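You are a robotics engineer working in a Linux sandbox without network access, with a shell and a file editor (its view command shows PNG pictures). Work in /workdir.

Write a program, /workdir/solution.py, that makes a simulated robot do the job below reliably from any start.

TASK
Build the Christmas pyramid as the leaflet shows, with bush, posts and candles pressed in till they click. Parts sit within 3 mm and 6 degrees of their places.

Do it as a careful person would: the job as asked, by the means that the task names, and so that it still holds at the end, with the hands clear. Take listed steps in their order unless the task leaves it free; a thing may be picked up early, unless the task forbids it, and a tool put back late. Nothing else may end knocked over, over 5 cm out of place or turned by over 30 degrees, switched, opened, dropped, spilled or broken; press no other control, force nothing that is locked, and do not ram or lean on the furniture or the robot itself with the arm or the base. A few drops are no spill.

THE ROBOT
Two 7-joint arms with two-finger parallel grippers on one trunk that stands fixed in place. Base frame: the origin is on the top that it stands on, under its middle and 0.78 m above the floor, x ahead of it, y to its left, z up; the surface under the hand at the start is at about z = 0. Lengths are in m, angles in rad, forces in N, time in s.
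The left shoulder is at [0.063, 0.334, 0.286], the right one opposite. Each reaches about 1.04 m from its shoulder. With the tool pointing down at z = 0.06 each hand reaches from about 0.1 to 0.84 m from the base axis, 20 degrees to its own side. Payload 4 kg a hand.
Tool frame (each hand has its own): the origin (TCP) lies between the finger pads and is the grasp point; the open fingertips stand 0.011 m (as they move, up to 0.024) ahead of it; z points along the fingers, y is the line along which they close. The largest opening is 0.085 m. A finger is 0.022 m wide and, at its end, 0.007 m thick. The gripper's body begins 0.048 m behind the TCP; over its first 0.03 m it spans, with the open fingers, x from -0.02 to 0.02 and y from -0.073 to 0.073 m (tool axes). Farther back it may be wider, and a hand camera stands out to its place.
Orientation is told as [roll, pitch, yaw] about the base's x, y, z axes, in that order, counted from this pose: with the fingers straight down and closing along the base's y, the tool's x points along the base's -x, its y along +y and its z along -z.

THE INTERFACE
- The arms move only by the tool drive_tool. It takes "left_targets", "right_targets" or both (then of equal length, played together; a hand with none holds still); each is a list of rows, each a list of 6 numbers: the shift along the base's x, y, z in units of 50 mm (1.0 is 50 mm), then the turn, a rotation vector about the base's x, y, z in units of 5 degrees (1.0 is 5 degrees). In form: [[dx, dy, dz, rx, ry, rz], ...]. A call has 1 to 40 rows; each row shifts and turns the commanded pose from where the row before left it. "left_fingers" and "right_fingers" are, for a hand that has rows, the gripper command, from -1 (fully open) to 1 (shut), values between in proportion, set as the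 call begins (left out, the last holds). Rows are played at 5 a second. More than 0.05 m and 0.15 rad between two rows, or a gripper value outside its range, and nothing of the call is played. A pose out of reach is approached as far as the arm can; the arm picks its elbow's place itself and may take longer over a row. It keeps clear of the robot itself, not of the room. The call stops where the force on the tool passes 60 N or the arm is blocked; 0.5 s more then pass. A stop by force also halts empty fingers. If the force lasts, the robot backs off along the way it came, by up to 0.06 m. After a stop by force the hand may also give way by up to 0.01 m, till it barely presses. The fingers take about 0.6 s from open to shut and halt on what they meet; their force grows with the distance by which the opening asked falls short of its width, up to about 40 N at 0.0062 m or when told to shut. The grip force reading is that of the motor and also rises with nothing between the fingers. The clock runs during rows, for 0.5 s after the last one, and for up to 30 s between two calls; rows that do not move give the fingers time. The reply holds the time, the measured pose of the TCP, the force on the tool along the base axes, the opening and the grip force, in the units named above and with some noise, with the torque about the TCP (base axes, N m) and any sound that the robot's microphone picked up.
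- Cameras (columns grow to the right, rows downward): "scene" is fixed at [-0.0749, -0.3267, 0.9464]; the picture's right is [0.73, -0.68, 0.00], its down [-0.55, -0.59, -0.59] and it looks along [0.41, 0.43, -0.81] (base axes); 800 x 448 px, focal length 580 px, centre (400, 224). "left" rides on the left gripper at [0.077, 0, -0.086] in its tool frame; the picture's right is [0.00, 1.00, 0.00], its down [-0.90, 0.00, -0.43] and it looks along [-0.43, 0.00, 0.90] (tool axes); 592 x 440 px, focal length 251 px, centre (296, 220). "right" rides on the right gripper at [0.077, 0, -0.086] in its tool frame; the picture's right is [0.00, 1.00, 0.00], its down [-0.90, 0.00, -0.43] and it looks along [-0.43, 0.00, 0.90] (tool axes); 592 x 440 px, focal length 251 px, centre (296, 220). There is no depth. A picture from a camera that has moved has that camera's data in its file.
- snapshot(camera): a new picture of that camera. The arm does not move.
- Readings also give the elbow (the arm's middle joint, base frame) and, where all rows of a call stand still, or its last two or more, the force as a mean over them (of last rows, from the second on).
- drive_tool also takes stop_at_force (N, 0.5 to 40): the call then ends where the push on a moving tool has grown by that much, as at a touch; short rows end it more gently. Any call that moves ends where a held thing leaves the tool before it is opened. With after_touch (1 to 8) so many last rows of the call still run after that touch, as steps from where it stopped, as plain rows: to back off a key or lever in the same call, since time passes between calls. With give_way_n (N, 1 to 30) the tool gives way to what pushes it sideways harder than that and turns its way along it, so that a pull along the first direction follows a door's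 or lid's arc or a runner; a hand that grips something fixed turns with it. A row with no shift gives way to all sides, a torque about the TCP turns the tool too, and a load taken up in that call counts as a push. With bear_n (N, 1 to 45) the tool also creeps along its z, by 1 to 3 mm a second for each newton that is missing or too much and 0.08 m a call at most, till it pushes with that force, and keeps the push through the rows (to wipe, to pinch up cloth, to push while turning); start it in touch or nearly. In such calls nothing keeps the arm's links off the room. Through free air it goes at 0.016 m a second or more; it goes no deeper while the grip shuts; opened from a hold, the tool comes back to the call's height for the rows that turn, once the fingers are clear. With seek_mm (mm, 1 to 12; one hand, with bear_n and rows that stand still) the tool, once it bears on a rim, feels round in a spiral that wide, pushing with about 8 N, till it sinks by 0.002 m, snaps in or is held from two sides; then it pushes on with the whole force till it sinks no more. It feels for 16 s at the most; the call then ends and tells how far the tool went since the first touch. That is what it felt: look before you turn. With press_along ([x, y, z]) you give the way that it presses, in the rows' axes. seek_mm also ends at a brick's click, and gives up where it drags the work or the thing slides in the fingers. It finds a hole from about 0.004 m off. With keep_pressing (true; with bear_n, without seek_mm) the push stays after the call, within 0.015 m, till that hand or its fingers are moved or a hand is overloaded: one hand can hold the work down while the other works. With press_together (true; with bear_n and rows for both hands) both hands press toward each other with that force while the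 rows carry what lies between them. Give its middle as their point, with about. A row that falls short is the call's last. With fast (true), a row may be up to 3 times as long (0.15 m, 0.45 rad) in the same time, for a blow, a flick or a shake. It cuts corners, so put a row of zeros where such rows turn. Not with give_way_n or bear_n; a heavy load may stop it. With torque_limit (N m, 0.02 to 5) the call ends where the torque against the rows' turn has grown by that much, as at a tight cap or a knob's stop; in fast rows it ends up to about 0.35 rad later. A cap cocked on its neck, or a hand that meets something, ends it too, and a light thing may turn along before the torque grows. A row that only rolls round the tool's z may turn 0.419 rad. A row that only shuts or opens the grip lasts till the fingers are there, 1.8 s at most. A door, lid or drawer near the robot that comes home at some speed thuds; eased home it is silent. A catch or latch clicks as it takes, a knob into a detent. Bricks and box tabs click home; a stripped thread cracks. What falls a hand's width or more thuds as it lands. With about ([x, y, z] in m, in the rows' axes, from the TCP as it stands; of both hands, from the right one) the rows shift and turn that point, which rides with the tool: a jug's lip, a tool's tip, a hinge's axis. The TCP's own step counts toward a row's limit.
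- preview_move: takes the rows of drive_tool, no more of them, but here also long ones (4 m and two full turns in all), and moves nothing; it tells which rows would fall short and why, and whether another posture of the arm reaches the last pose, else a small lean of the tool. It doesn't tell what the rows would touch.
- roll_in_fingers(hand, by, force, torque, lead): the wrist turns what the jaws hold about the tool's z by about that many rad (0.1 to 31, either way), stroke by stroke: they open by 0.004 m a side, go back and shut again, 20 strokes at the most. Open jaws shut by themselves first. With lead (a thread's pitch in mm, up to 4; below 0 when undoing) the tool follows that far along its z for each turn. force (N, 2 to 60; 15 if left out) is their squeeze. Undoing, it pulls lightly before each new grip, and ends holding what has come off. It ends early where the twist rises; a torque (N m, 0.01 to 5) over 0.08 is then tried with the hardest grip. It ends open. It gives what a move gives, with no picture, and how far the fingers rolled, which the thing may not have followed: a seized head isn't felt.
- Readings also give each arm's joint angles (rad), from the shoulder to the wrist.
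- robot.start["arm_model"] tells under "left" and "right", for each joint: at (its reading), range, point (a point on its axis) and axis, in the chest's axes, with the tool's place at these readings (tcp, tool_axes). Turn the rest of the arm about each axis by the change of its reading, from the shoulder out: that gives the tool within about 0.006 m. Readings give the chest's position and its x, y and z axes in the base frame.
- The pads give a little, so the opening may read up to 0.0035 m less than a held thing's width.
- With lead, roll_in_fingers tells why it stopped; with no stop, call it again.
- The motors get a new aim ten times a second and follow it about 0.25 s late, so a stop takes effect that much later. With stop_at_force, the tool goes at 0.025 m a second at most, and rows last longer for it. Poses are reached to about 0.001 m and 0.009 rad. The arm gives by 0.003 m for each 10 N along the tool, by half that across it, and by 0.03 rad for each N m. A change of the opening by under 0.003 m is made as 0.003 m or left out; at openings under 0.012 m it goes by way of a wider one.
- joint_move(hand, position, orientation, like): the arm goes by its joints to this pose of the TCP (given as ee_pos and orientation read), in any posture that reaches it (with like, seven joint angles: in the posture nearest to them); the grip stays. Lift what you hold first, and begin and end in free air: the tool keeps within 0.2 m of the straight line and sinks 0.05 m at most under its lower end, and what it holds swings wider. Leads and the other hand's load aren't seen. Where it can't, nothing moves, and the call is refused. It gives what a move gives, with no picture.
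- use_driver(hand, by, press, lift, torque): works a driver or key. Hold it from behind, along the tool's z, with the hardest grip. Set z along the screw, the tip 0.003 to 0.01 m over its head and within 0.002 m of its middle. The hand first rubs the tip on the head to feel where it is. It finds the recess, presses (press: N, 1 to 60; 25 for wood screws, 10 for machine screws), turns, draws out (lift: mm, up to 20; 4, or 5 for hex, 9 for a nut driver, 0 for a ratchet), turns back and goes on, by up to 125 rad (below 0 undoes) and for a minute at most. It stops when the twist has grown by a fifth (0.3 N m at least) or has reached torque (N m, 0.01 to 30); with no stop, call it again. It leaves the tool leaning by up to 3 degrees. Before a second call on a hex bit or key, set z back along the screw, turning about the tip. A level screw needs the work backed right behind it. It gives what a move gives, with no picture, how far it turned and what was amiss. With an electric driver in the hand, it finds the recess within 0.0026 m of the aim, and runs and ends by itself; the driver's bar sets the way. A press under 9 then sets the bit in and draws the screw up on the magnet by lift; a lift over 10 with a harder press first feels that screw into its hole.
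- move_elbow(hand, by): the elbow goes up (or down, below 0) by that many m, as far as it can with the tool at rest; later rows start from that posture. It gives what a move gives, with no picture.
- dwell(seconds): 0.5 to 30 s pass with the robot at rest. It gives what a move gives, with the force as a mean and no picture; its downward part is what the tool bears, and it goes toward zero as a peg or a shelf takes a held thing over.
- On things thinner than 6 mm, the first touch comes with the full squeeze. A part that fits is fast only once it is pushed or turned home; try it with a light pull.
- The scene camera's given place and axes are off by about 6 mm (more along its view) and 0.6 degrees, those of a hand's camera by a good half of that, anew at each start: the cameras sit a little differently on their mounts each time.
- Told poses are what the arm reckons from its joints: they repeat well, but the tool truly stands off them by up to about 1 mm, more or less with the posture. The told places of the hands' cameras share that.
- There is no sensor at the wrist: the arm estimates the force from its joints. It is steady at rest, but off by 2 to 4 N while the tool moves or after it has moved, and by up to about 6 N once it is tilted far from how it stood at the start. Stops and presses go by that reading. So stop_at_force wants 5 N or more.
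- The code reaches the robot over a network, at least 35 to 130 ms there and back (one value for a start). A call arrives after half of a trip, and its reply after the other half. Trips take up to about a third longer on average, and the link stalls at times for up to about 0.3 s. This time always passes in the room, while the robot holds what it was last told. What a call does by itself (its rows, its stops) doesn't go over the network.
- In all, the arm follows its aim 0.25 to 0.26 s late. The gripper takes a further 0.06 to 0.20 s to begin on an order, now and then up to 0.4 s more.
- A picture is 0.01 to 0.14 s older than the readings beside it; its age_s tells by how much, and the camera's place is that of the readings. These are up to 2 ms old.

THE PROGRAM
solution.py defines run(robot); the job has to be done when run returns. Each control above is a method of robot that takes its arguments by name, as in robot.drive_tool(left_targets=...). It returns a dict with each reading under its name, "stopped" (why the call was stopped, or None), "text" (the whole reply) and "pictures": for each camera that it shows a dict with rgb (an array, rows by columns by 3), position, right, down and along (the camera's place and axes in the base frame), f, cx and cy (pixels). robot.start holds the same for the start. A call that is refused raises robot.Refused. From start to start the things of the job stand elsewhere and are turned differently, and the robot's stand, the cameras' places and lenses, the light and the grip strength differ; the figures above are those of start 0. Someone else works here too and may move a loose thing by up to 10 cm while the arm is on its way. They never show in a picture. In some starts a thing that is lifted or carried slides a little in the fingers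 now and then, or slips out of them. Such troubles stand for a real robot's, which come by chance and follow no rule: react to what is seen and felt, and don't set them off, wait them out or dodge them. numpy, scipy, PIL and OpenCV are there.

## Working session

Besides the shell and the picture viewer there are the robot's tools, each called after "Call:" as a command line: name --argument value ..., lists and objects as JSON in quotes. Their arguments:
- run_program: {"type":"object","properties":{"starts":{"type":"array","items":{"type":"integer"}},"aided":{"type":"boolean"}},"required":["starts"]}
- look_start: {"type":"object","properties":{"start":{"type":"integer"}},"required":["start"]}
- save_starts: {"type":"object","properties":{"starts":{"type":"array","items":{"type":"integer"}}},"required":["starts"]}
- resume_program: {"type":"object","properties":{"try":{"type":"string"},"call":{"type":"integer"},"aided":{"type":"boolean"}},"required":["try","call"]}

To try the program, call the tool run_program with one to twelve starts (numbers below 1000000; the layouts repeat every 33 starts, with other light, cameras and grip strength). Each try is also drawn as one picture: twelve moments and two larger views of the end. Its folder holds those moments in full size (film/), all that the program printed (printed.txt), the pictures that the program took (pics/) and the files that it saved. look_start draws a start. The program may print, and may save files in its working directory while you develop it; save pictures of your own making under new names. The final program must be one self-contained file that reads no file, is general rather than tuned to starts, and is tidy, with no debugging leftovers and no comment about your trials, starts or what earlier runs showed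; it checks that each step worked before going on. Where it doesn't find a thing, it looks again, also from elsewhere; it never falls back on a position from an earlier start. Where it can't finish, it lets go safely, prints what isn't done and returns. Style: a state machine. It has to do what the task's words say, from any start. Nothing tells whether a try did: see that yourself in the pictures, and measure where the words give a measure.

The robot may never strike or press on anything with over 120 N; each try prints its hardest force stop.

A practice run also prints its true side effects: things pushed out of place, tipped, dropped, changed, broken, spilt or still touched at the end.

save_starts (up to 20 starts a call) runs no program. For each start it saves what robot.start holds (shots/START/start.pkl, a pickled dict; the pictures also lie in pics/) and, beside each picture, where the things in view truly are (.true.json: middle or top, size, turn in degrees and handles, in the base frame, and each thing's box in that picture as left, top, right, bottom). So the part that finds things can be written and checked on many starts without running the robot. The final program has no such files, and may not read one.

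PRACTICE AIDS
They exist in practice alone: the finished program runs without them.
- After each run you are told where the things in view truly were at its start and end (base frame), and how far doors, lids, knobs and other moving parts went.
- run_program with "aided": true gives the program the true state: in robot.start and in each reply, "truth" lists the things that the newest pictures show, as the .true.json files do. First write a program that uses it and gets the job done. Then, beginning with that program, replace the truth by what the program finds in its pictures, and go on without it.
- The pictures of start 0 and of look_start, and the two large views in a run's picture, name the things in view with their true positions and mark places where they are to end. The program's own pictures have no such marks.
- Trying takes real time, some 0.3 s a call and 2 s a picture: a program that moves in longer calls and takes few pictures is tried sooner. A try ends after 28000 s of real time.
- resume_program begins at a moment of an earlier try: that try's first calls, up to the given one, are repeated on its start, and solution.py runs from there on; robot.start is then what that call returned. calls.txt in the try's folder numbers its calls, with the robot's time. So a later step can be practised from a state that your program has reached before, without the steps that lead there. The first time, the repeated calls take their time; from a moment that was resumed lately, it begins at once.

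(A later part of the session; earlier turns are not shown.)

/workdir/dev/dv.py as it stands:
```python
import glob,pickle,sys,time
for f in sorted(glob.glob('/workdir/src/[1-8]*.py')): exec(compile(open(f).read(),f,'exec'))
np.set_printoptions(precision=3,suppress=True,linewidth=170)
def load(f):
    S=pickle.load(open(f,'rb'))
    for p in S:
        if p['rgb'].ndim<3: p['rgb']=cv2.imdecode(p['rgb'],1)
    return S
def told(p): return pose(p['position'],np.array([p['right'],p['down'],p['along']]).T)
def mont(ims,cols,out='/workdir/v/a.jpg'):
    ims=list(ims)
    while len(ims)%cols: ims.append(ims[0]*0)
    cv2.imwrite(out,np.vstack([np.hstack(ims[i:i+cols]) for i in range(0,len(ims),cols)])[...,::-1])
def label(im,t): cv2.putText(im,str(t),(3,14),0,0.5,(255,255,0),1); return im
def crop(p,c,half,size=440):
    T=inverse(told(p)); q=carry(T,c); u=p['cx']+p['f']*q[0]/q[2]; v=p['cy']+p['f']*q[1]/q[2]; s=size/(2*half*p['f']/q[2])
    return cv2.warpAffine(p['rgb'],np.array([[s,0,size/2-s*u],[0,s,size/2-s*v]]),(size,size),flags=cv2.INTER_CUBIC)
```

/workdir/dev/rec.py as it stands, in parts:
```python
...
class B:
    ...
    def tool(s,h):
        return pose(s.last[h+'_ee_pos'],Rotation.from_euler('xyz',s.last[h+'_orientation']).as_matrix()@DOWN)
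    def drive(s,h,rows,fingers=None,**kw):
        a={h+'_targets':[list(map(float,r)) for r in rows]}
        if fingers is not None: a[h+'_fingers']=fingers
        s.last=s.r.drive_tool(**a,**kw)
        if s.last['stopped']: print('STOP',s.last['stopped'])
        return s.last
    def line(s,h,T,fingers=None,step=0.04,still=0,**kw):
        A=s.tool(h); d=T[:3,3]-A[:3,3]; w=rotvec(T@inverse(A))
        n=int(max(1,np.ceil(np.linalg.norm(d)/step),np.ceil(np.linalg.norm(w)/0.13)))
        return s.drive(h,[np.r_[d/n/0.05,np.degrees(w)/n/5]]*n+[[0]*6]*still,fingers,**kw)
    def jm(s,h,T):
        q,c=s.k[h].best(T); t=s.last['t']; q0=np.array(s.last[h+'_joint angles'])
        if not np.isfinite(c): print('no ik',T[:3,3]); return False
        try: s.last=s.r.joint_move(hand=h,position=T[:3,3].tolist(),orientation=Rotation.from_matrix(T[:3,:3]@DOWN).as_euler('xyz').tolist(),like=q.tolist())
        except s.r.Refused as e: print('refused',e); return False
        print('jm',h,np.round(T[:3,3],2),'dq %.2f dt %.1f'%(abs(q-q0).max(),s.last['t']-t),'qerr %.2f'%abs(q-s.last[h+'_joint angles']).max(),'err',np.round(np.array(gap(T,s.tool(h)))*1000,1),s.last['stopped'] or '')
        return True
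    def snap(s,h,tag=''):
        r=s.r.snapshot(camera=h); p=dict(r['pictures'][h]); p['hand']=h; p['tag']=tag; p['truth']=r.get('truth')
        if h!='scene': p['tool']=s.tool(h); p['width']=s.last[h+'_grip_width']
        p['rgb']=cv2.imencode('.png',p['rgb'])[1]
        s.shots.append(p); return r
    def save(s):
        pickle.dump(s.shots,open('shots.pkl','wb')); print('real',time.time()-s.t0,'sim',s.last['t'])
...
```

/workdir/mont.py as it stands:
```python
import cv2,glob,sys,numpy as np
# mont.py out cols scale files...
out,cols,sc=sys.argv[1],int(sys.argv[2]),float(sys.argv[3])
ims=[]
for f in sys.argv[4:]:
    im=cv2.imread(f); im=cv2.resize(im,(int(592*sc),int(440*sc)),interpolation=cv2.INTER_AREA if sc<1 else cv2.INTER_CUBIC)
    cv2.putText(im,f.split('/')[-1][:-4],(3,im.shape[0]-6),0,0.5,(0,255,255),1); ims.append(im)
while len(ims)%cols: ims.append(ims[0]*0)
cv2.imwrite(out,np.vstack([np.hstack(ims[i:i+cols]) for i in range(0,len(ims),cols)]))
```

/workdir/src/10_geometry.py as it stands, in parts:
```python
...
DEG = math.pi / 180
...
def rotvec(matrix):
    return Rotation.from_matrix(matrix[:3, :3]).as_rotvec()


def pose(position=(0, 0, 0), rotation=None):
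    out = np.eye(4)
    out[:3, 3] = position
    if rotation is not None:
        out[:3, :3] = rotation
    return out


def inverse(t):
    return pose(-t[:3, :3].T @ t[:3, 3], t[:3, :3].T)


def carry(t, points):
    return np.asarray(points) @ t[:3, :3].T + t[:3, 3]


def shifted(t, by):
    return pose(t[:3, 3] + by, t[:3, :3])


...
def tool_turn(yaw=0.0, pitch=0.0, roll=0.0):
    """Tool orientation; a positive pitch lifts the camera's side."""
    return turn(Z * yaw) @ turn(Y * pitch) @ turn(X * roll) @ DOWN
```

```bash
cd /workdir; for d in $(ls -d runs/*|tail -6); do cp $d/shots.pkl data/survey_${d##*start}.pkl; grep -h -E 'real|short|refus|no ik' $d/printed.txt; done; cat $d/printed.txt | cut -c1-130 | head -22
```

```text
real 80.0053071975708 sim 77.3
real 82.40159630775452 sim 77.0
real 77.74667835235596 sim 75.1
real 77.65134859085083 sim 76.1
real 80.9573016166687 sim 80.5
real 78.82322454452515 sim 79.0
jm right [ 0.36 -0.52  0.3 ] dq 1.35 dt 4.4 qerr 0.06 err [0.4 2.8] 
right [-0.52  0.13  0.06  1.74 -0.    1.27  1.1 ] [-0.57  0.13  0.    1.74 -0.    1.27  1.09]
jm left [0.36 0.52 0.3 ] dq 3.53 dt 11.0 qerr 0.03 err [0.8 4.9] 
left [-0.55  0.13  0.03  1.74 -0.01  1.27  1.1 ] [-0.56  0.13 -0.    1.74  0.    1.27  1.09]
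left [-0.73 -0.04  0.23  1.99  0.01  1.19  0.96] [-0.96 -0.03  0.    1.98  0.    1.19  0.96]
left [-0.26  0.08 -0.27  1.87  0.02  1.2  -0.02] [ 0.    0.07 -0.    1.88 -0.    1.19 -0.  ]
left [ 0.21  0.28 -0.54  1.66  0.15  1.24 -0.77] [ 0.62  0.23 -0.    1.68 -0.    1.23 -0.62]
left [ 0.34  0.07 -0.63  1.89  0.05  1.19 -1.  ] [ 0.95  0.04  0.    1.91 -0.    1.19 -0.95]
left [ 0.21  0.18 -0.52  1.88  0.1   1.1  -0.77] [ 0.66  0.15  0.    1.89 -0.    1.1  -0.66]
left [ 0.32  0.41 -0.44  2.11  0.27  0.67 -0.94] [ 0.66  0.36  0.    2.12 -0.    0.66 -0.66]
left [ 0.18  0.24 -0.52  1.82  0.13  1.12 -0.75] [ 0.61  0.2   0.    1.83 -0.    1.11 -0.61]
left [ 0.45  0.24 -0.24  1.79  0.06  1.12 -2.29] [ 0.65  0.23  0.    1.79 -0.    1.12 -2.23]
left [ 0.47  0.3  -0.23  1.88  0.08  0.97 -2.31] [ 0.65  0.29 -0.    1.89 -0.    0.96 -2.23]
left [ 0.42  0.21 -0.22  1.82  0.05  1.12 -2.24] [ 0.61  0.2   0.    1.83 -0.    1.11 -2.18]
left [ 0.2   0.24 -0.51  1.81  0.13  1.12 -0.75] [ 0.61  0.2   0.    1.83 -0.    1.11 -0.61]
left [-0.1   0.26 -0.82  1.84  0.21  1.13  0.78] [0.57 0.18 0.   1.86 0.   1.11 1.01]
left [-0.05  0.34 -0.78  1.93  0.28  0.98  0.7 ] [ 0.57  0.24 -0.    1.96  0.    0.94  1.01]
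left [-0.05  0.24 -0.82  1.7   0.18  1.28  0.76] [0.61 0.16 0.   1.71 0.   1.27 0.96]
left [-0.91  0.26 -0.22  1.59  0.06  1.31  1.2 ] [-0.73  0.24  0.    1.6   0.    1.3   1.26]
right [-0.71 -0.04  0.26  1.99  0.    1.19  0.96] [-0.96 -0.03 -0.    1.98 -0.    1.19  0.96]
right [-0.23  0.08 -0.24  1.87  0.02  1.2  -0.01] [-0.    0.07  0.    1.88  0.    1.19  0.  ]
right [ 0.22  0.28 -0.53  1.66  0.16  1.24 -0.79] [ 0.62  0.23 -0.    1.68  0.    1.23 -0.62]
```

```bash
cd /workdir
cat > dev/t.py <<'E'
exec(open('/workdir/dev/dv.py').read())
S=[p for p in load('data/survey_18.pkl') if p['tag']=='s']
top=[cv2.resize(p['rgb'],(440,327),interpolation=cv2.INTER_AREA) for p in [S[i] for i in (0,1,2,3,4,5,6,8)]]
ims=[]
for s in (2,5,11,18,25,29):
    S=load(f'data/survey_{s}.pkl'); seen={}
    for p in S:
        for t in p['truth']:
            if t['tilt']>20 or (t['name']=='wooden vane' and t['tilt']!=3): seen[tuple(t['centre'])]=t
    for c,t in seen.items():
        def d(p):
            q=carry(inverse(told(p)),c); return np.linalg.norm(q)+(abs(q[0]/q[2])>.9)+(q[1]/q[2]>.1)+(q[1]/q[2]<-.7)
        ims.append(label(crop(min(S,key=d),c,.07,220),f"{s} t{t['tilt']} z{c[2]}"))
print(len(ims)); ims=(ims+[ims[0]*0]*16)[:16]
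cv2.imwrite('v/a.jpg',np.vstack([np.hstack(top[:4]),np.hstack(top[4:]),np.hstack(ims[:8]),np.hstack(ims[8:])])[...,::-1])
E
python3 dev/t.py
```

```text
16
```

View /workdir/v/a.jpg

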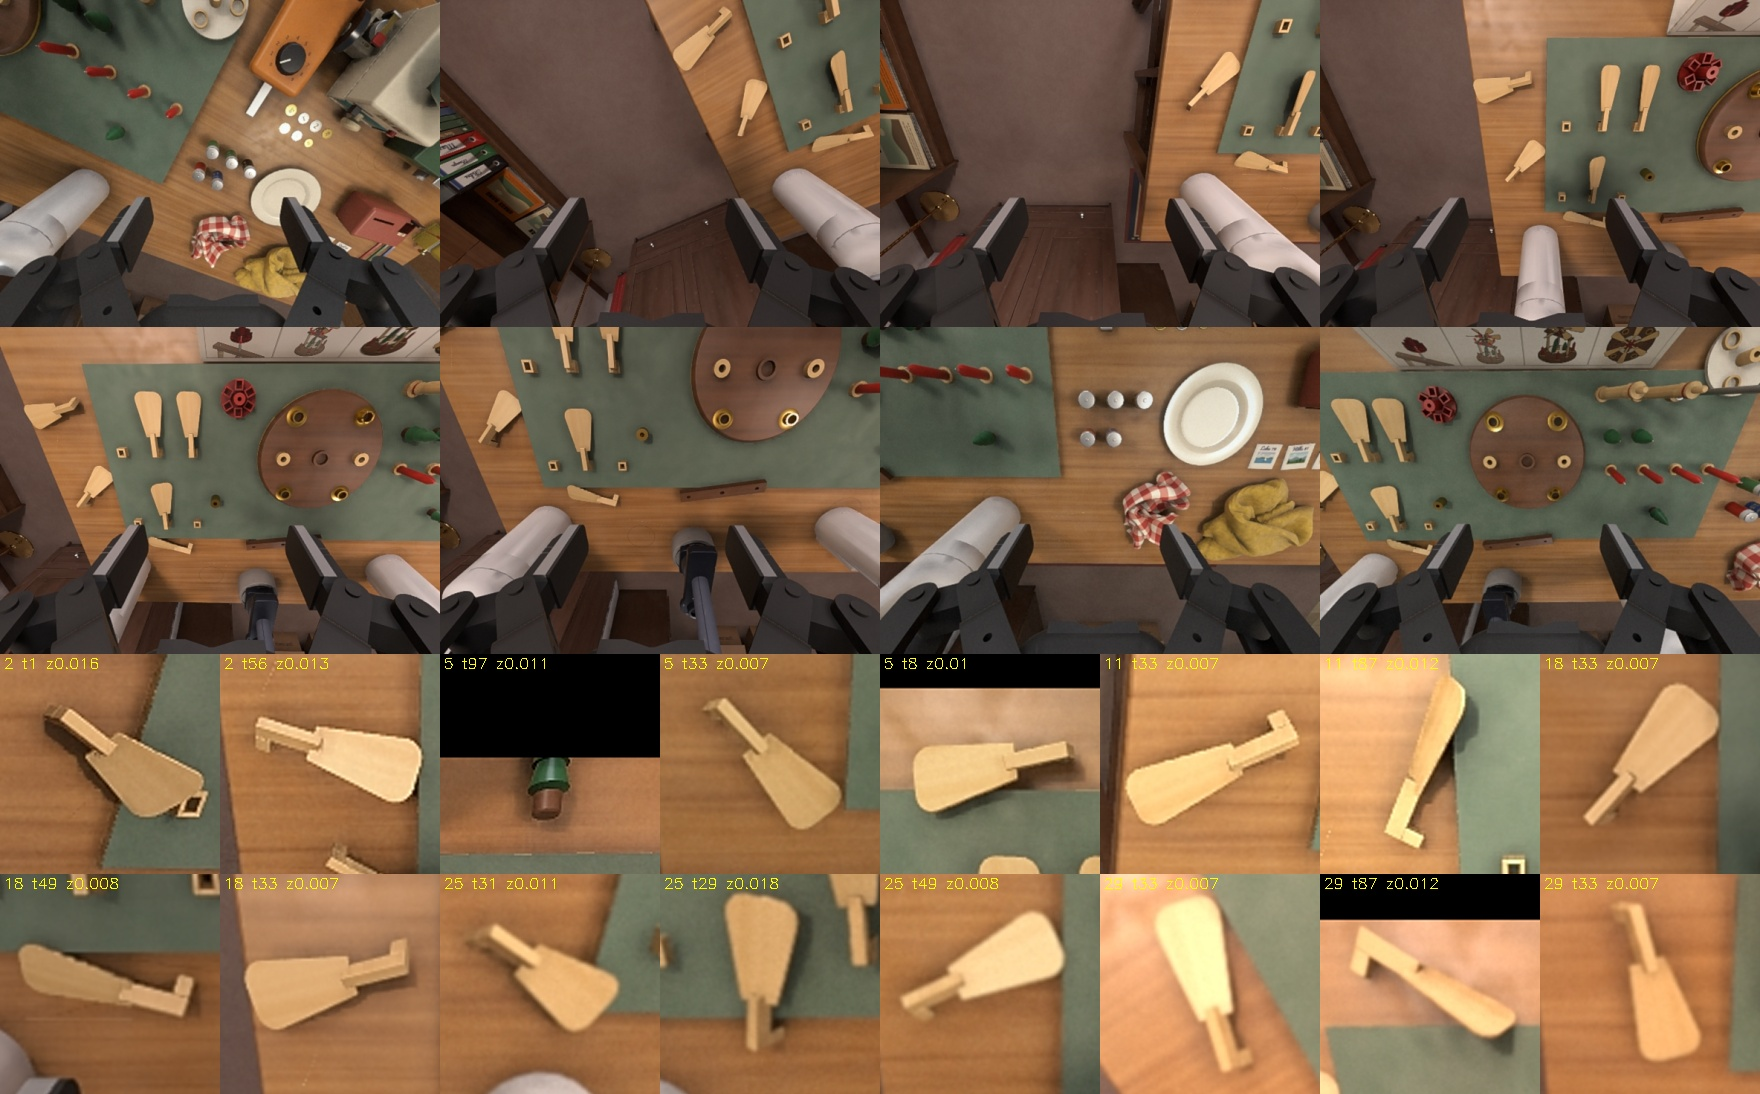

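```bash
cd /workdir && cat src/10_geometry.py src/20_arm.py dev/rec.py > solution.py; cat >> solution.py <<'E'
def run(robot):
    b=B(robot); L,R='left','right'
    import sys; sys.stdout=open('log.txt','w')
    b.line(R,pose((.4,-.5,.35),b.tool(R)[:3,:3]))
    T=pose([.306,.279,.10],tool_turn(-90*DEG)); b.jm(L,shifted(T,Z*.1)); b.line(L,T)
    def trial(name,row,n=1,rep=8,**kw):
        out=[]
        for i in range(rep):
            A=b.tool(L); t=b.last['t']; s=(-1)**(i//2); r=np.array(row,float)*s
            b.drive(L,[np.r_[r[:3]/50,r[3:]/5]]*n,**kw); C=b.tool(L)
            out.append(np.r_[(C[:3,3]-A[:3,3])*1000-r[:3]*n,(rotvec(C@inverse(A))-r[3:]*n*DEG)*1000])
        out=np.array(out); print(name,'dt %.1f'%(b.last['t']-t),'rms',np.sqrt((out**2).mean(0)).round(2),'x',out[:,0].round(1),'z',out[:,2].round(1),'sum',out.sum(0).round(1))
    trial('zero',[0]*6,rep=3); trial('x.1',[.1,0,0,0,0,0]); trial('x.3',[.3,0,0,0,0,0]); trial('x1',[1,0,0,0,0,0]); trial('x3',[3,0,0,0,0,0]);trial('z1x5',[0,0,1,0,0,0],5)
    trial('z10',[0,0,10,0,0,0]); trial('z10 stop',[0,0,10,0,0,0],stop_at_force=10); trial('z.5x10 stop',[0,0,.5,0,0,0],10,stop_at_force=10); trial('x.3 stop',[.3,0,0,0,0,0],stop_at_force=10);trial('x.3 give',[.3,0,0,0,0,0],give_way_n=20)
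    def say(t):
        r=b.last; print(t,np.round(r['left_ee_pos'],4),r['left_orientation'],r['left_wrist_force'],r['left_grip_width'],r['left_finger_force'],r['stopped'],[ (k,v) for k,v in r.items() if k not in robot.start and 'allow' not in k],[x['centre'] for x in r.get('truth',[]) if x['name']=='brass bush'])
    b.line(L,T,fingers=0.2); say('open'); G=shifted(T,Z*(.009+.012+.024-.1)); b.line(L,G); say('down'); b.drive(L,[[0]*6],fingers=1); say('shut'); b.snap(L)
    b.line(L,shifted(G,Z*.05)); say('up'); H=pose([.36,.12,.009+.027+.012+.024+.01],G[:3,:3]); b.line(L,shifted(H,Z*.02)); b.line(L,H,still=2); say('hover'); b.snap(L)
    b.line(L,shifted(H,-Z*.025),step=.002,stop_at_force=6); say('touch'); b.snap(L)
    b.drive(L,[[0]*6]*3,bear_n=30,seek_mm=4); say('seek'); print(b.last['text'].split('chest axes')[1]); b.snap(L)
    b.drive(L,[[0]*6]*5,bear_n=42); say('bear'); print(b.last['text'].split('chest axes')[1])
    b.line(L,shifted(b.tool(L),Z*.008),step=.001,stop_at_force=5); say('pull')
    b.drive(L,[[0]*6],fingers=0.2); say('open'); b.line(L,shifted(H,Z*.02)); b.snap(L); say('end')
    b.save(); sys.stdout.flush()
E
```

```text
(no output)
```

Call:
run_program --starts '[0]' --aided true

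```text
start 0: the program ran to its end; ended at 128 s after 103 calls; force stops 0; side effects: none; picture: runs/007_start0/film.png
truly, at the start (base frame, m): pyramid foot middle [0.36, 0.12, 0.025], turned -90.0 degrees; steel spindle middle [0.47, -0.13, 0.097], turned -90.0 degrees; white turntable middle [0.497, -0.24, 0.023], turned -69.0 degrees; turned spruce middle [0.402, -0.032, 0.038], turned -90.0 degrees; turned spruce middle [0.425, -0.076, 0.038], turned 155.0 degrees; turned spruce middle [0.188, -0.123, 0.038], turned 102.0 degrees; cross beam middle [0.126, 0.129, 0.011], turned -68.0 degrees; red hub middle [0.455, 0.27, 0.027], turned -90.0 degrees; wooden vane middle [0.185, 0.574, 0.007], turned -102.0 degrees; wooden vane middle [0.173, 0.445, 0.012], turned -80.0 degrees; wooden vane middle [0.253, 0.35, 0.022], turned -90.0 degrees; wooden vane middle [0.521, 0.521, 0.007], turned -117.0 degrees; wooden vane middle [0.413, 0.416, 0.022], turned -90.0 degrees; wooden vane middle [0.413, 0.35, 0.022], turned -90.0 degrees; brass bush middle [0.306, 0.279, 0.021], turned -42.0 degrees; turned post middle [0.47, -0.01, 0.083], turned -90.0 degrees
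truly, at the end (base frame, m): pyramid foot middle [0.36, 0.12, 0.025], turned -90.0 degrees; steel spindle middle [0.47, -0.13, 0.097], turned -90.0 degrees; white turntable middle [0.497, -0.24, 0.023], turned -69.0 degrees; turned spruce middle [0.402, -0.032, 0.038], turned -90.0 degrees; turned spruce middle [0.425, -0.076, 0.038], turned 155.0 degrees; turned spruce middle [0.188, -0.123, 0.038], turned 102.0 degrees; cross beam middle [0.126, 0.129, 0.011], turned -68.0 degrees; red hub middle [0.455, 0.27, 0.027], turned -90.0 degrees; wooden vane middle [0.185, 0.574, 0.007], turned -102.0 degrees; wooden vane middle [0.173, 0.445, 0.012], turned -80.0 degrees; wooden vane middle [0.253, 0.35, 0.022], turned -90.0 degrees; wooden vane middle [0.521, 0.521, 0.007], turned -117.0 degrees; wooden vane middle [0.413, 0.416, 0.022], turned -90.0 degrees; wooden vane middle [0.413, 0.35, 0.022], turned -90.0 degrees; brass bush middle [0.246, 0.238, 0.021], turned -43.0 degrees; turned post middle [0.47, -0.01, 0.083], turned -90.0 degrees
```

```bash
cd /workdir && d=$(ls -d runs/*|tail -1); cat $d/log.txt; python3 mont.py v/a.jpg 3 0.8 $(ls $d/pics/*left.png | sed -n '3,4p;6p')
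```

```text
jm left [0.31 0.28 0.2 ] dq 1.27 dt 4.0 qerr 0.10 err [0.4 5.1] 
zero dt 0.7 rms [0.13 0.12 0.23 0.57 1.73 0.58] x [ 0.2  0.  -0.1] z [0.4 0.  0. ] sum [ 0.1 -0.2  0.4  1.  -3.   1. ]
x.1 dt 0.8 rms [0.18 0.29 0.06 0.   0.   0.  ] x [ 0.4 -0.2  0.1  0.1 -0.1 -0.1  0.1  0.1] z [-0.1 -0.1  0.1  0.   0.   0.   0.   0. ] sum [ 0.4  0.7 -0.1  0.   0.   0. ]
x.3 dt 0.7 rms [0.39 0.28 0.09 0.   0.   0.  ] x [ 0.7 -0.4  0.3  0.3 -0.3 -0.3  0.3  0.3] z [ 0.2 -0.1  0.1 -0.1  0.   0.   0.   0. ] sum [ 0.9 -0.8  0.1  0.   0.   0. ]
x1 dt 1.0 rms [0.49 0.26 0.15 0.   0.   0.  ] x [-1.   0.4 -0.  -0.3  0.6  0.  -0.3 -0.5] z [ 0.  -0.2 -0.1 -0.1  0.  -0.2  0.2 -0.2] sum [-1.1  0.2 -0.6  0.   0.   0. ]
x3 dt 0.8 rms [0.49 0.22 0.24 0.   0.   0.  ] x [ 0.9 -0.2 -0.6  0.6  0.2 -0.3 -0.2  0.4] z [ 0.5 -0.1 -0.2 -0.2  0.1 -0.3  0.2  0. ] sum [0.8 0.  0.  0.  0.  0. ]
z1x5 dt 1.6 rms [0.37 0.18 0.37 0.   0.61 0.  ] x [-0.4  0.3 -0.6  0.4 -0.4  0.4 -0.1  0.1] z [ 0.4  0.   0.1 -0.  -0.5  0.6 -0.5  0.3] sum [-0.3  0.2  0.4  0.   1.  -0. ]
z10 dt 0.8 rms [0.55 0.15 0.26 0.   1.58 0.61] x [-0.1 -0.6  0.8 -0.7  0.2  0.   0.5 -0.8] z [ 0.1 -0.4 -0.2  0.4 -0.2  0.3  0.2 -0.1] sum [-0.7 -0.2  0.1 -0.  -0.   1. ]
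z10 stop dt 0.9 rms [0.38 0.2  0.36 0.   0.71 0.35] x [ 0.3 -0.1  0.5 -0.4 -0.1  0.2  0.5 -0.6] z [-0.2  0.1 -0.3 -0.2 -0.   0.7 -0.6  0.1] sum [ 0.3 -0.4 -0.4  0.  -0.  -1. ]
z.5x10 stop dt 2.6 rms [0.36 0.2  0.26 0.   0.71 0.  ] x [ 0.4 -0.2 -0.3  0.   0.6  0.  -0.6  0. ] z [ 0.2 -0.2 -0.2  0.5  0.1 -0.4 -0.   0.1] sum [-0.1  0.3  0.1  0.   0.   0. ]
x.3 stop dt 0.8 rms [0.28 0.04 0.07 0.   0.35 0.  ] x [ 0.  -0.3  0.3  0.3 -0.3 -0.3  0.3  0.3] z [0.2 0.  0.  0.  0.  0.  0.  0. ] sum [ 0.3 -0.1  0.2 -0.  -1.   0. ]
x.3 give dt 0.7 rms [0.3  0.07 0.   0.   0.   0.  ] x [-0.3 -0.3  0.3  0.3 -0.3 -0.3  0.3  0.3] z [0. 0. 0. 0. 0. 0. 0. 0.] sum [0. 0. 0. 0. 0. 0.]
open [0.3061 0.2793 0.0999] [-0.002, -0.007, -1.571] [1.0, 0.4, 1.6] 0.0336 0.1 None [] [[0.245, 0.238, 0.021]]
down [0.3061 0.2791 0.0442] [-0.005, 0.005, -1.572] [2.0, -0.3, 3.0] 0.0336 0.1 None [] [[0.245, 0.238, 0.021]]
shut [0.3061 0.2791 0.0446] [-0.004, 0.005, -1.564] [2.7, -0.5, 2.5] 0.0 32.3 None [('left_mean force', [2.55, -0.58, 2.62]), ('right_mean force', [-1.56, -0.62, -2.46])] [[0.245, 0.238, 0.021]]
up [0.3061 0.2789 0.0956] [0.005, 0.0, -1.573] [2.0, 1.8, -0.5] 0.0 32.7 None [] [[0.245, 0.238, 0.021]]
hover [0.3591 0.1202 0.0824] [-0.001, -0.003, -1.571] [1.2, 0.6, 2.7] 0.0 31.6 None [('left_mean force', [1.32, 0.59, 2.35]), ('right_mean force', [-1.61, -0.61, -2.44])] [[0.245, 0.238, 0.021]]
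STOP stopped in row 13 (left hand): the force on the tool changed by as much as was asked; the commanded pose now lies on the row's line, as far along as the tool got
touch [0.3606 0.1208 0.0612] [-0.001, -0.002, -1.571] [2.0, 0.2, 3.7] 0.0 29.6 stopped in row 13 (left hand): the force on the tool changed by as much as was asked; the commanded pose now lies on the row's line, as far along as the tool got [('stopped in row 13 (left hand)', "the force on the tool changed by as much as was asked; the commanded pose now lies on the row's line, as far along as the tool got")] [[0.245, 0.238, 0.021]]
seek [0.3616 0.1228 0.061 ] [0.002, 0.004, -1.588] [-3.6, 3.3, 9.1] 0.0 30.3 None [('left_mean force', [0.77, -0.06, 9.66]), ('right_mean force', [-1.59, -0.63, -2.44]), ('the left tool went since the first touch', [0.0012, 0.002, 0.0])] [[0.245, 0.238, 0.021]]
: [[1.0, 0.0, 0.0001], [0.0, 1.0, 0.0], [-0.0001, 0.0, 1.0]]
bear [0.3621 0.1224 0.0608] [0.002, 0.012, -1.571] [-9.7, 5.0, 43.9] 0.0 30.0 None [('left_mean force', [-8.47, 4.37, 35.83]), ('right_mean force', [-1.58, -0.61, -2.43])] [[0.246, 0.238, 0.021]]
: [[1.0, 0.0, 0.0005], [0.0, 1.0, 0.0002], [-0.0005, -0.0002, 1.0]]
STOP stopped in row 2 (left hand): the force on the tool changed by as much as was asked; the commanded pose now lies on the row's line, as far along as the tool got
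pull [0.3627 0.122  0.0612] [0.003, 0.007, -1.569] [0.9, 0.8, 1.8] 0.0 30.2 stopped in row 2 (left hand): the force on the tool changed by as much as was asked; the commanded pose now lies on the row's line, as far along as the tool got [('stopped in row 2 (left hand)', "the force on the tool changed by as much as was asked; the commanded pose now lies on the row's line, as far along as the tool got")] [[0.246, 0.238, 0.021]]
open [0.3641 0.1222 0.0611] [0.002, 0.007, -1.569] [1.1, 1.1, 0.4] 0.0339 0.0 None [('left_mean force', [0.94, 1.16, 0.93]), ('right_mean force', [-0.89, -1.32, -1.02])] [[0.246, 0.238, 0.021]]
end [0.3599 0.1199 0.1025] [0.003, -0.007, -1.569] [2.6, -0.4, 2.5] 0.0339 0.0 None [] [[0.246, 0.238, 0.021]]
real 182.20654225349426 sim 127.5
```

View /workdir/v/a.jpg

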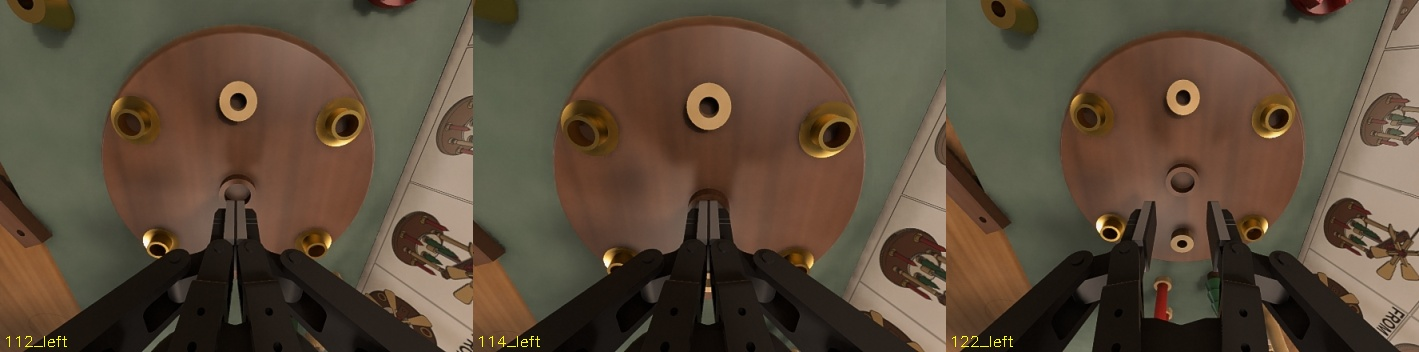

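```bash
cd /workdir && cat src/10_geometry.py src/20_arm.py dev/rec.py > solution.py; cat >> solution.py <<'E'
def run(robot):
    b=B(robot); L,R='left','right'
    import sys; sys.stdout=open('log.txt','w'); np.set_printoptions(linewidth=250,suppress=True)
    b.line(R,pose((.4,-.5,.35),b.tool(R)[:3,:3]))
    T=pose([.306,.279,.10],tool_turn(-90*DEG)); b.jm(L,shifted(T,Z*.1)); b.line(L,T,still=2)
    def trial(name,row,n=1,rep=16,ax=3,**kw):
        out=[]; A=b.tool(L)
        for i in range(rep):
            s=1 if i<rep/2 else -1; r=np.array(row,float)*s
            b.drive(L,[np.r_[r[:3]/50,r[3:]/5]]*n,**kw); C=b.tool(L)
            out.append(np.r_[(C[:3,3]-A[:3,3])*1000,rotvec(C@inverse(A))*1000])
        print(name); print(np.array(out).T[:ax].round(1))
    trial('x.2',[.2,0,0,0,0,0],rep=24); trial('y.2',[0,.2,0,0,0,0],rep=24); trial('z1',[0,0,1,0,0,0]); trial('rx.1deg',[0,0,0,.1,0,0],ax=6); trial('z5',[0,0,5,0,0,0],rep=8);trial('z1 stop',[0,0,1,0,0,0],stop_at_force=10,rep=8)
    def say(t):
        r=b.last; print(t,np.round(r['left_ee_pos'],4),r['left_orientation'],r['left_wrist_force'],r['left_grip_width'],r['left_finger_force'],(r['stopped'] or '')[:20],[ (k,v) for k,v in r.items() if k not in robot.start and 'allow' not in k and 'mean' not in k and 'stopped' not in k],[x['centre'] for x in r.get('truth',[]) if x['name']=='brass bush'])
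    c=[x['centre'] for x in b.last['truth'] if x['name']=='brass bush'][0]; T[:2,3]=c[:2]; T[:3,:3]=tool_turn(-150*DEG)
    b.line(L,T,fingers=0.2); say('open'); G=shifted(T,Z*(.009+.012+.024-.1)); b.line(L,G); say('down'); b.drive(L,[[0]*6],fingers=1); say('shut'); b.snap(L)
    b.line(L,shifted(G,Z*.05)); say('up'); H=pose([.36,.12,.009+.027+.012+.024+.01],G[:3,:3]); b.line(L,shifted(H,Z*.02)); b.line(L,H,still=2); say('hover'); b.snap(L)
    b.line(L,shifted(H,-Z*.025),step=.002,stop_at_force=6); say('touch'); b.snap(L)
    b.drive(L,[[0]*6]*3,bear_n=30,seek_mm=4); say('seek'); print(b.last['text'].split('chest axes')[1]); b.snap(L)
    b.drive(L,[[0]*6]*5,bear_n=42); say('bear'); print(b.last['text'].split('chest axes')[1])
    b.line(L,shifted(b.tool(L),Z*.008),step=.001,stop_at_force=5); say('pull')
    b.drive(L,[[0]*6],fingers=0.2); say('open'); b.line(L,shifted(H,Z*.02)); b.snap(L); say('end')
    b.save(); sys.stdout.flush()
E
```

```text
(no output)
```

Call:
run_program --starts '[0]' --aided true

```text
start 0: the program ran to its end; ended at 107 s after 116 calls; force stops 0; side effects: none; picture: runs/008_start0/film.png
truly, at the start (base frame, m): pyramid foot middle [0.36, 0.12, 0.025], turned -90.0 degrees; steel spindle middle [0.47, -0.13, 0.097], turned -90.0 degrees; white turntable middle [0.497, -0.24, 0.023], turned -69.0 degrees; turned spruce middle [0.402, -0.032, 0.038], turned -90.0 degrees; turned spruce middle [0.425, -0.076, 0.038], turned 155.0 degrees; turned spruce middle [0.188, -0.123, 0.038], turned 102.0 degrees; cross beam middle [0.126, 0.129, 0.011], turned -68.0 degrees; red hub middle [0.455, 0.27, 0.027], turned -90.0 degrees; wooden vane middle [0.185, 0.574, 0.007], turned -102.0 degrees; wooden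 vane middle [0.173, 0.445, 0.012], turned -80.0 degrees; wooden vane middle [0.253, 0.35, 0.022], turned -90.0 degrees; wooden vane middle [0.521, 0.521, 0.007], turned -117.0 degrees; wooden vane middle [0.413, 0.416, 0.022], turned -90.0 degrees; wooden vane middle [0.413, 0.35, 0.022], turned -90.0 degrees; brass bush middle [0.306, 0.279, 0.021], turned -42.0 degrees; turned post middle [0.47, -0.01, 0.083], turned -90.0 degrees
truly, at the end (base frame, m): pyramid foot middle [0.36, 0.122, 0.025], turned -90.0 degrees; steel spindle middle [0.47, -0.13, 0.097], turned -90.0 degrees; white turntable middle [0.497, -0.24, 0.023], turned -69.0 degrees; turned spruce middle [0.402, -0.032, 0.038], turned -90.0 degrees; turned spruce middle [0.425, -0.076, 0.038], turned 155.0 degrees; turned spruce middle [0.188, -0.123, 0.038], turned 102.0 degrees; cross beam middle [0.126, 0.129, 0.011], turned -68.0 degrees; red hub middle [0.455, 0.27, 0.027], turned -90.0 degrees; wooden vane middle [0.185, 0.574, 0.007], turned -102.0 degrees; wooden vane middle [0.173, 0.445, 0.012], turned -80.0 degrees; wooden vane middle [0.253, 0.35, 0.022], turned -90.0 degrees; wooden vane middle [0.521, 0.521, 0.007], turned -117.0 degrees; wooden vane middle [0.413, 0.416, 0.022], turned -90.0 degrees; wooden vane middle [0.413, 0.35, 0.022], turned -90.0 degrees; brass bush middle [0.36, 0.122, 0.041], turned -43.0 degrees; turned post middle [0.47, -0.01, 0.083], turned -90.0 degrees
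```

```bash
cd /workdir && d=$(ls -d runs/*|tail -1); cat $d/log.txt | tr -s ' '
```

```text
jm left [0.31 0.28 0.2 ] dq 1.27 dt 4.0 qerr 0.10 err [0.4 5.1] 
x.2
[[ 1.1 1.1 1.1 1.1 1.1 1.1 1.1 2.6 2.6 2.6 2.6 2.6 2.6 2.6 2.6 2.6 2.6 1.3 1.8 1.8 1.8 1.8 0.9 0.9]
 [ 0.2 0.2 0.2 0.2 0.2 0.2 0.2 -0.2 -0.2 -0.2 -0.2 -0.2 -0.2 -0.2 -0.2 -0.2 -0.2 0.1 0. 0. 0. 0. 0.2 0.3]
 [ 0. -0.1 0. 0. 0. 0. 0. -0.2 -0.2 -0.2 -0.2 -0.2 -0.2 -0.2 -0.2 -0.2 -0.2 -0.1 -0.2 -0.2 -0.2 -0.2 -0.2 -0.4]]
y.2
[[ 0. 0. 0. 0. -0.8 -0.1 -0.2 -0.2 -0.2 -0.2 -0.2 -0.8 -0.8 -0.8 -0.3 -0.3 -0.3 -0.3 -0.3 -0.3 -0.8 0.2 0.1 0.2]
 [ 0. 0. 0. 0. 0.6 1.3 1.2 1.2 1.2 1.2 1.2 2.1 2.1 2.1 1.3 1.4 1.4 1.4 1.4 1.4 0.7 -0.1 0. 0. ]
 [ 0. 0. 0. 0. -0.1 0.2 0.1 0.1 0.1 0.1 0.1 0. 0. 0. 0.1 0. 0.1 0.1 0.1 0.1 0.1 0. -0.1 0. ]]
z1
[[-0.2 -0.1 0. -0.3 0.1 0. 0.2 -0.1 -0.5 -0.5 -0.5 -0.7 -0.5 -0.7 -0.8 -1. ]
 [-0.2 0. 0.1 -0.1 -0.3 -0.2 -0.3 0. -0.2 -0.2 -0.2 -0.2 0. -0.1 -0.2 0.2]
 [ 1. 1.8 2.9 4. 4.9 5.8 7.2 8.2 7.3 6.1 4.9 4. 3.1 1.9 0.8 -0.4]]
rx.1deg
[[ 0. 0. 0. 0. 0.1 0.1 0.1 0. 0.1 0.1 0.2 0.1 0.1 0. 0.1 0. ]
 [ 0. 0. 0. 0. 0. -0.1 -0.1 -0.2 -0.2 -0.2 -0.1 -0.1 -0.1 0. 0. 0. ]
 [ 0.1 0.1 0.1 0.1 0.1 0. 0.1 0. 0.1 0. 0. 0. 0. 0. 0.1 0. ]
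 [ 0. 0. 0. 0. 5. 5. 5. 13. 13. 13. 6. 6. 6. -0. -0. -0. ]
 [ 0. 0. 0. 0. 6. 6. 6. 1. -0. -0. 6. 6. 6. -0. -0. -0. ]
 [ 0. 0. 0. 0. 2. 0. 0. 1. 1. 1. 1. 1. 1. 1. 1. 1. ]]
z5
[[ 0.4 1.1 0.6 0.5 1.1 1.2 -0.3 0.3]
 [-0.7 0.1 -0.1 0.1 -0.3 -0.3 -0.5 -0.1]
 [ 5.2 11. 15.2 21.1 15.3 11. 5.2 0.2]]
z1 stop
[[ 0.6 0.7 0.1 0.3 0.3 -0.1 -0.1 0.1]
 [-0.8 -0.8 -0.2 -0.6 -0.5 -0.5 -0.6 -0.4]
 [ 1. 2.1 3.4 4.7 3.5 2.3 1.4 0.3]]
open [0.3063 0.2791 0.0996] [-0.004, -0.002, -2.614] [1.7, 1.2, 0.6] 0.0336 0.1 [] [[0.306, 0.279, 0.021]]
down [0.3054 0.279 0.0449] [-0.004, -0.004, -2.616] [1.3, -0.4, 3.2] 0.0336 0.0 [] [[0.306, 0.279, 0.021]]
shut [0.3053 0.279 0.0455] [-0.004, -0.004, -2.616] [2.1, -0.8, 2.6] 0.0196 39.9 [] [[0.306, 0.28, 0.021]]
up [0.3062 0.2792 0.0956] [0.004, 0.003, -2.623] [-0.5, 0.4, -0.3] 0.0196 40.0 [] [[0.307, 0.28, 0.071]]
hover [0.3602 0.1202 0.0816] [0.003, 0.002, -2.615] [1.3, 0.1, 1.2] 0.0196 40.1 [] [[0.361, 0.121, 0.057]]
STOP stopped in row 8 (left hand): the force on the tool changed by as much as was asked; the commanded pose now lies on the row's line, as far along as the tool got
touch [0.36 0.1197 0.0721] [0.003, 0.002, -2.615] [0.8, -0.9, -0.6] 0.0196 39.8 stopped in row 8 (le [] [[0.36, 0.121, 0.047]]
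STOP stopped in row 3 (left hand): it sank and bears again, or is held from two sides; the commanded pose is now the measured one
seek [0.3604 0.1211 0.0653] [0.003, -0.023, -2.604] [0.9, 0.9, 1.5] 0.0193 40.0 stopped in row 3 (le [('the left tool went since the first touch', [0.0006, 0.0015, -0.0015]), ('heard', 'snap')] [[0.36, 0.121, 0.041]]
: [[1.0, 0.0, 0.0], [0.0, 1.0, 0.0], [0.0, 0.0, 1.0]]
heard: snap
stopped in row 3 (left hand): it sank and bears again, or is held from two sides; the commanded pose is now the measured one
bear [0.3608 0.1209 0.0616] [0.004, -0.018, -2.6] [-5.0, 6.1, 40.4] 0.0193 39.8 [] [[0.36, 0.121, 0.041]]
: [[1.0, 0.0, 0.0005], [0.0, 1.0, 0.0002], [-0.0005, -0.0002, 1.0]]
STOP stopped in row 2 (left hand): the force on the tool changed by as much as was asked; the commanded pose now lies on the row's line, as far along as the tool got
pull [0.3604 0.1212 0.0617] [0.002, -0.023, -2.601] [-0.1, 0.2, 3.7] 0.0193 40.1 stopped in row 2 (le [('heard', 'pop')] [[0.36, 0.122, 0.041]]
open [0.3603 0.1198 0.0615] [0.004, -0.023, -2.601] [0.3, -0.5, 2.3] 0.0344 0.1 [('heard', 'snap')] [[0.36, 0.122, 0.041]]
end [0.3599 0.1201 0.1024] [0.002, -0.003, -2.62] [1.3, -1.1, 0.7] 0.0344 0.1 [] [[0.36, 0.122, 0.041]]
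real 147.6327269077301 sim 106.8
```

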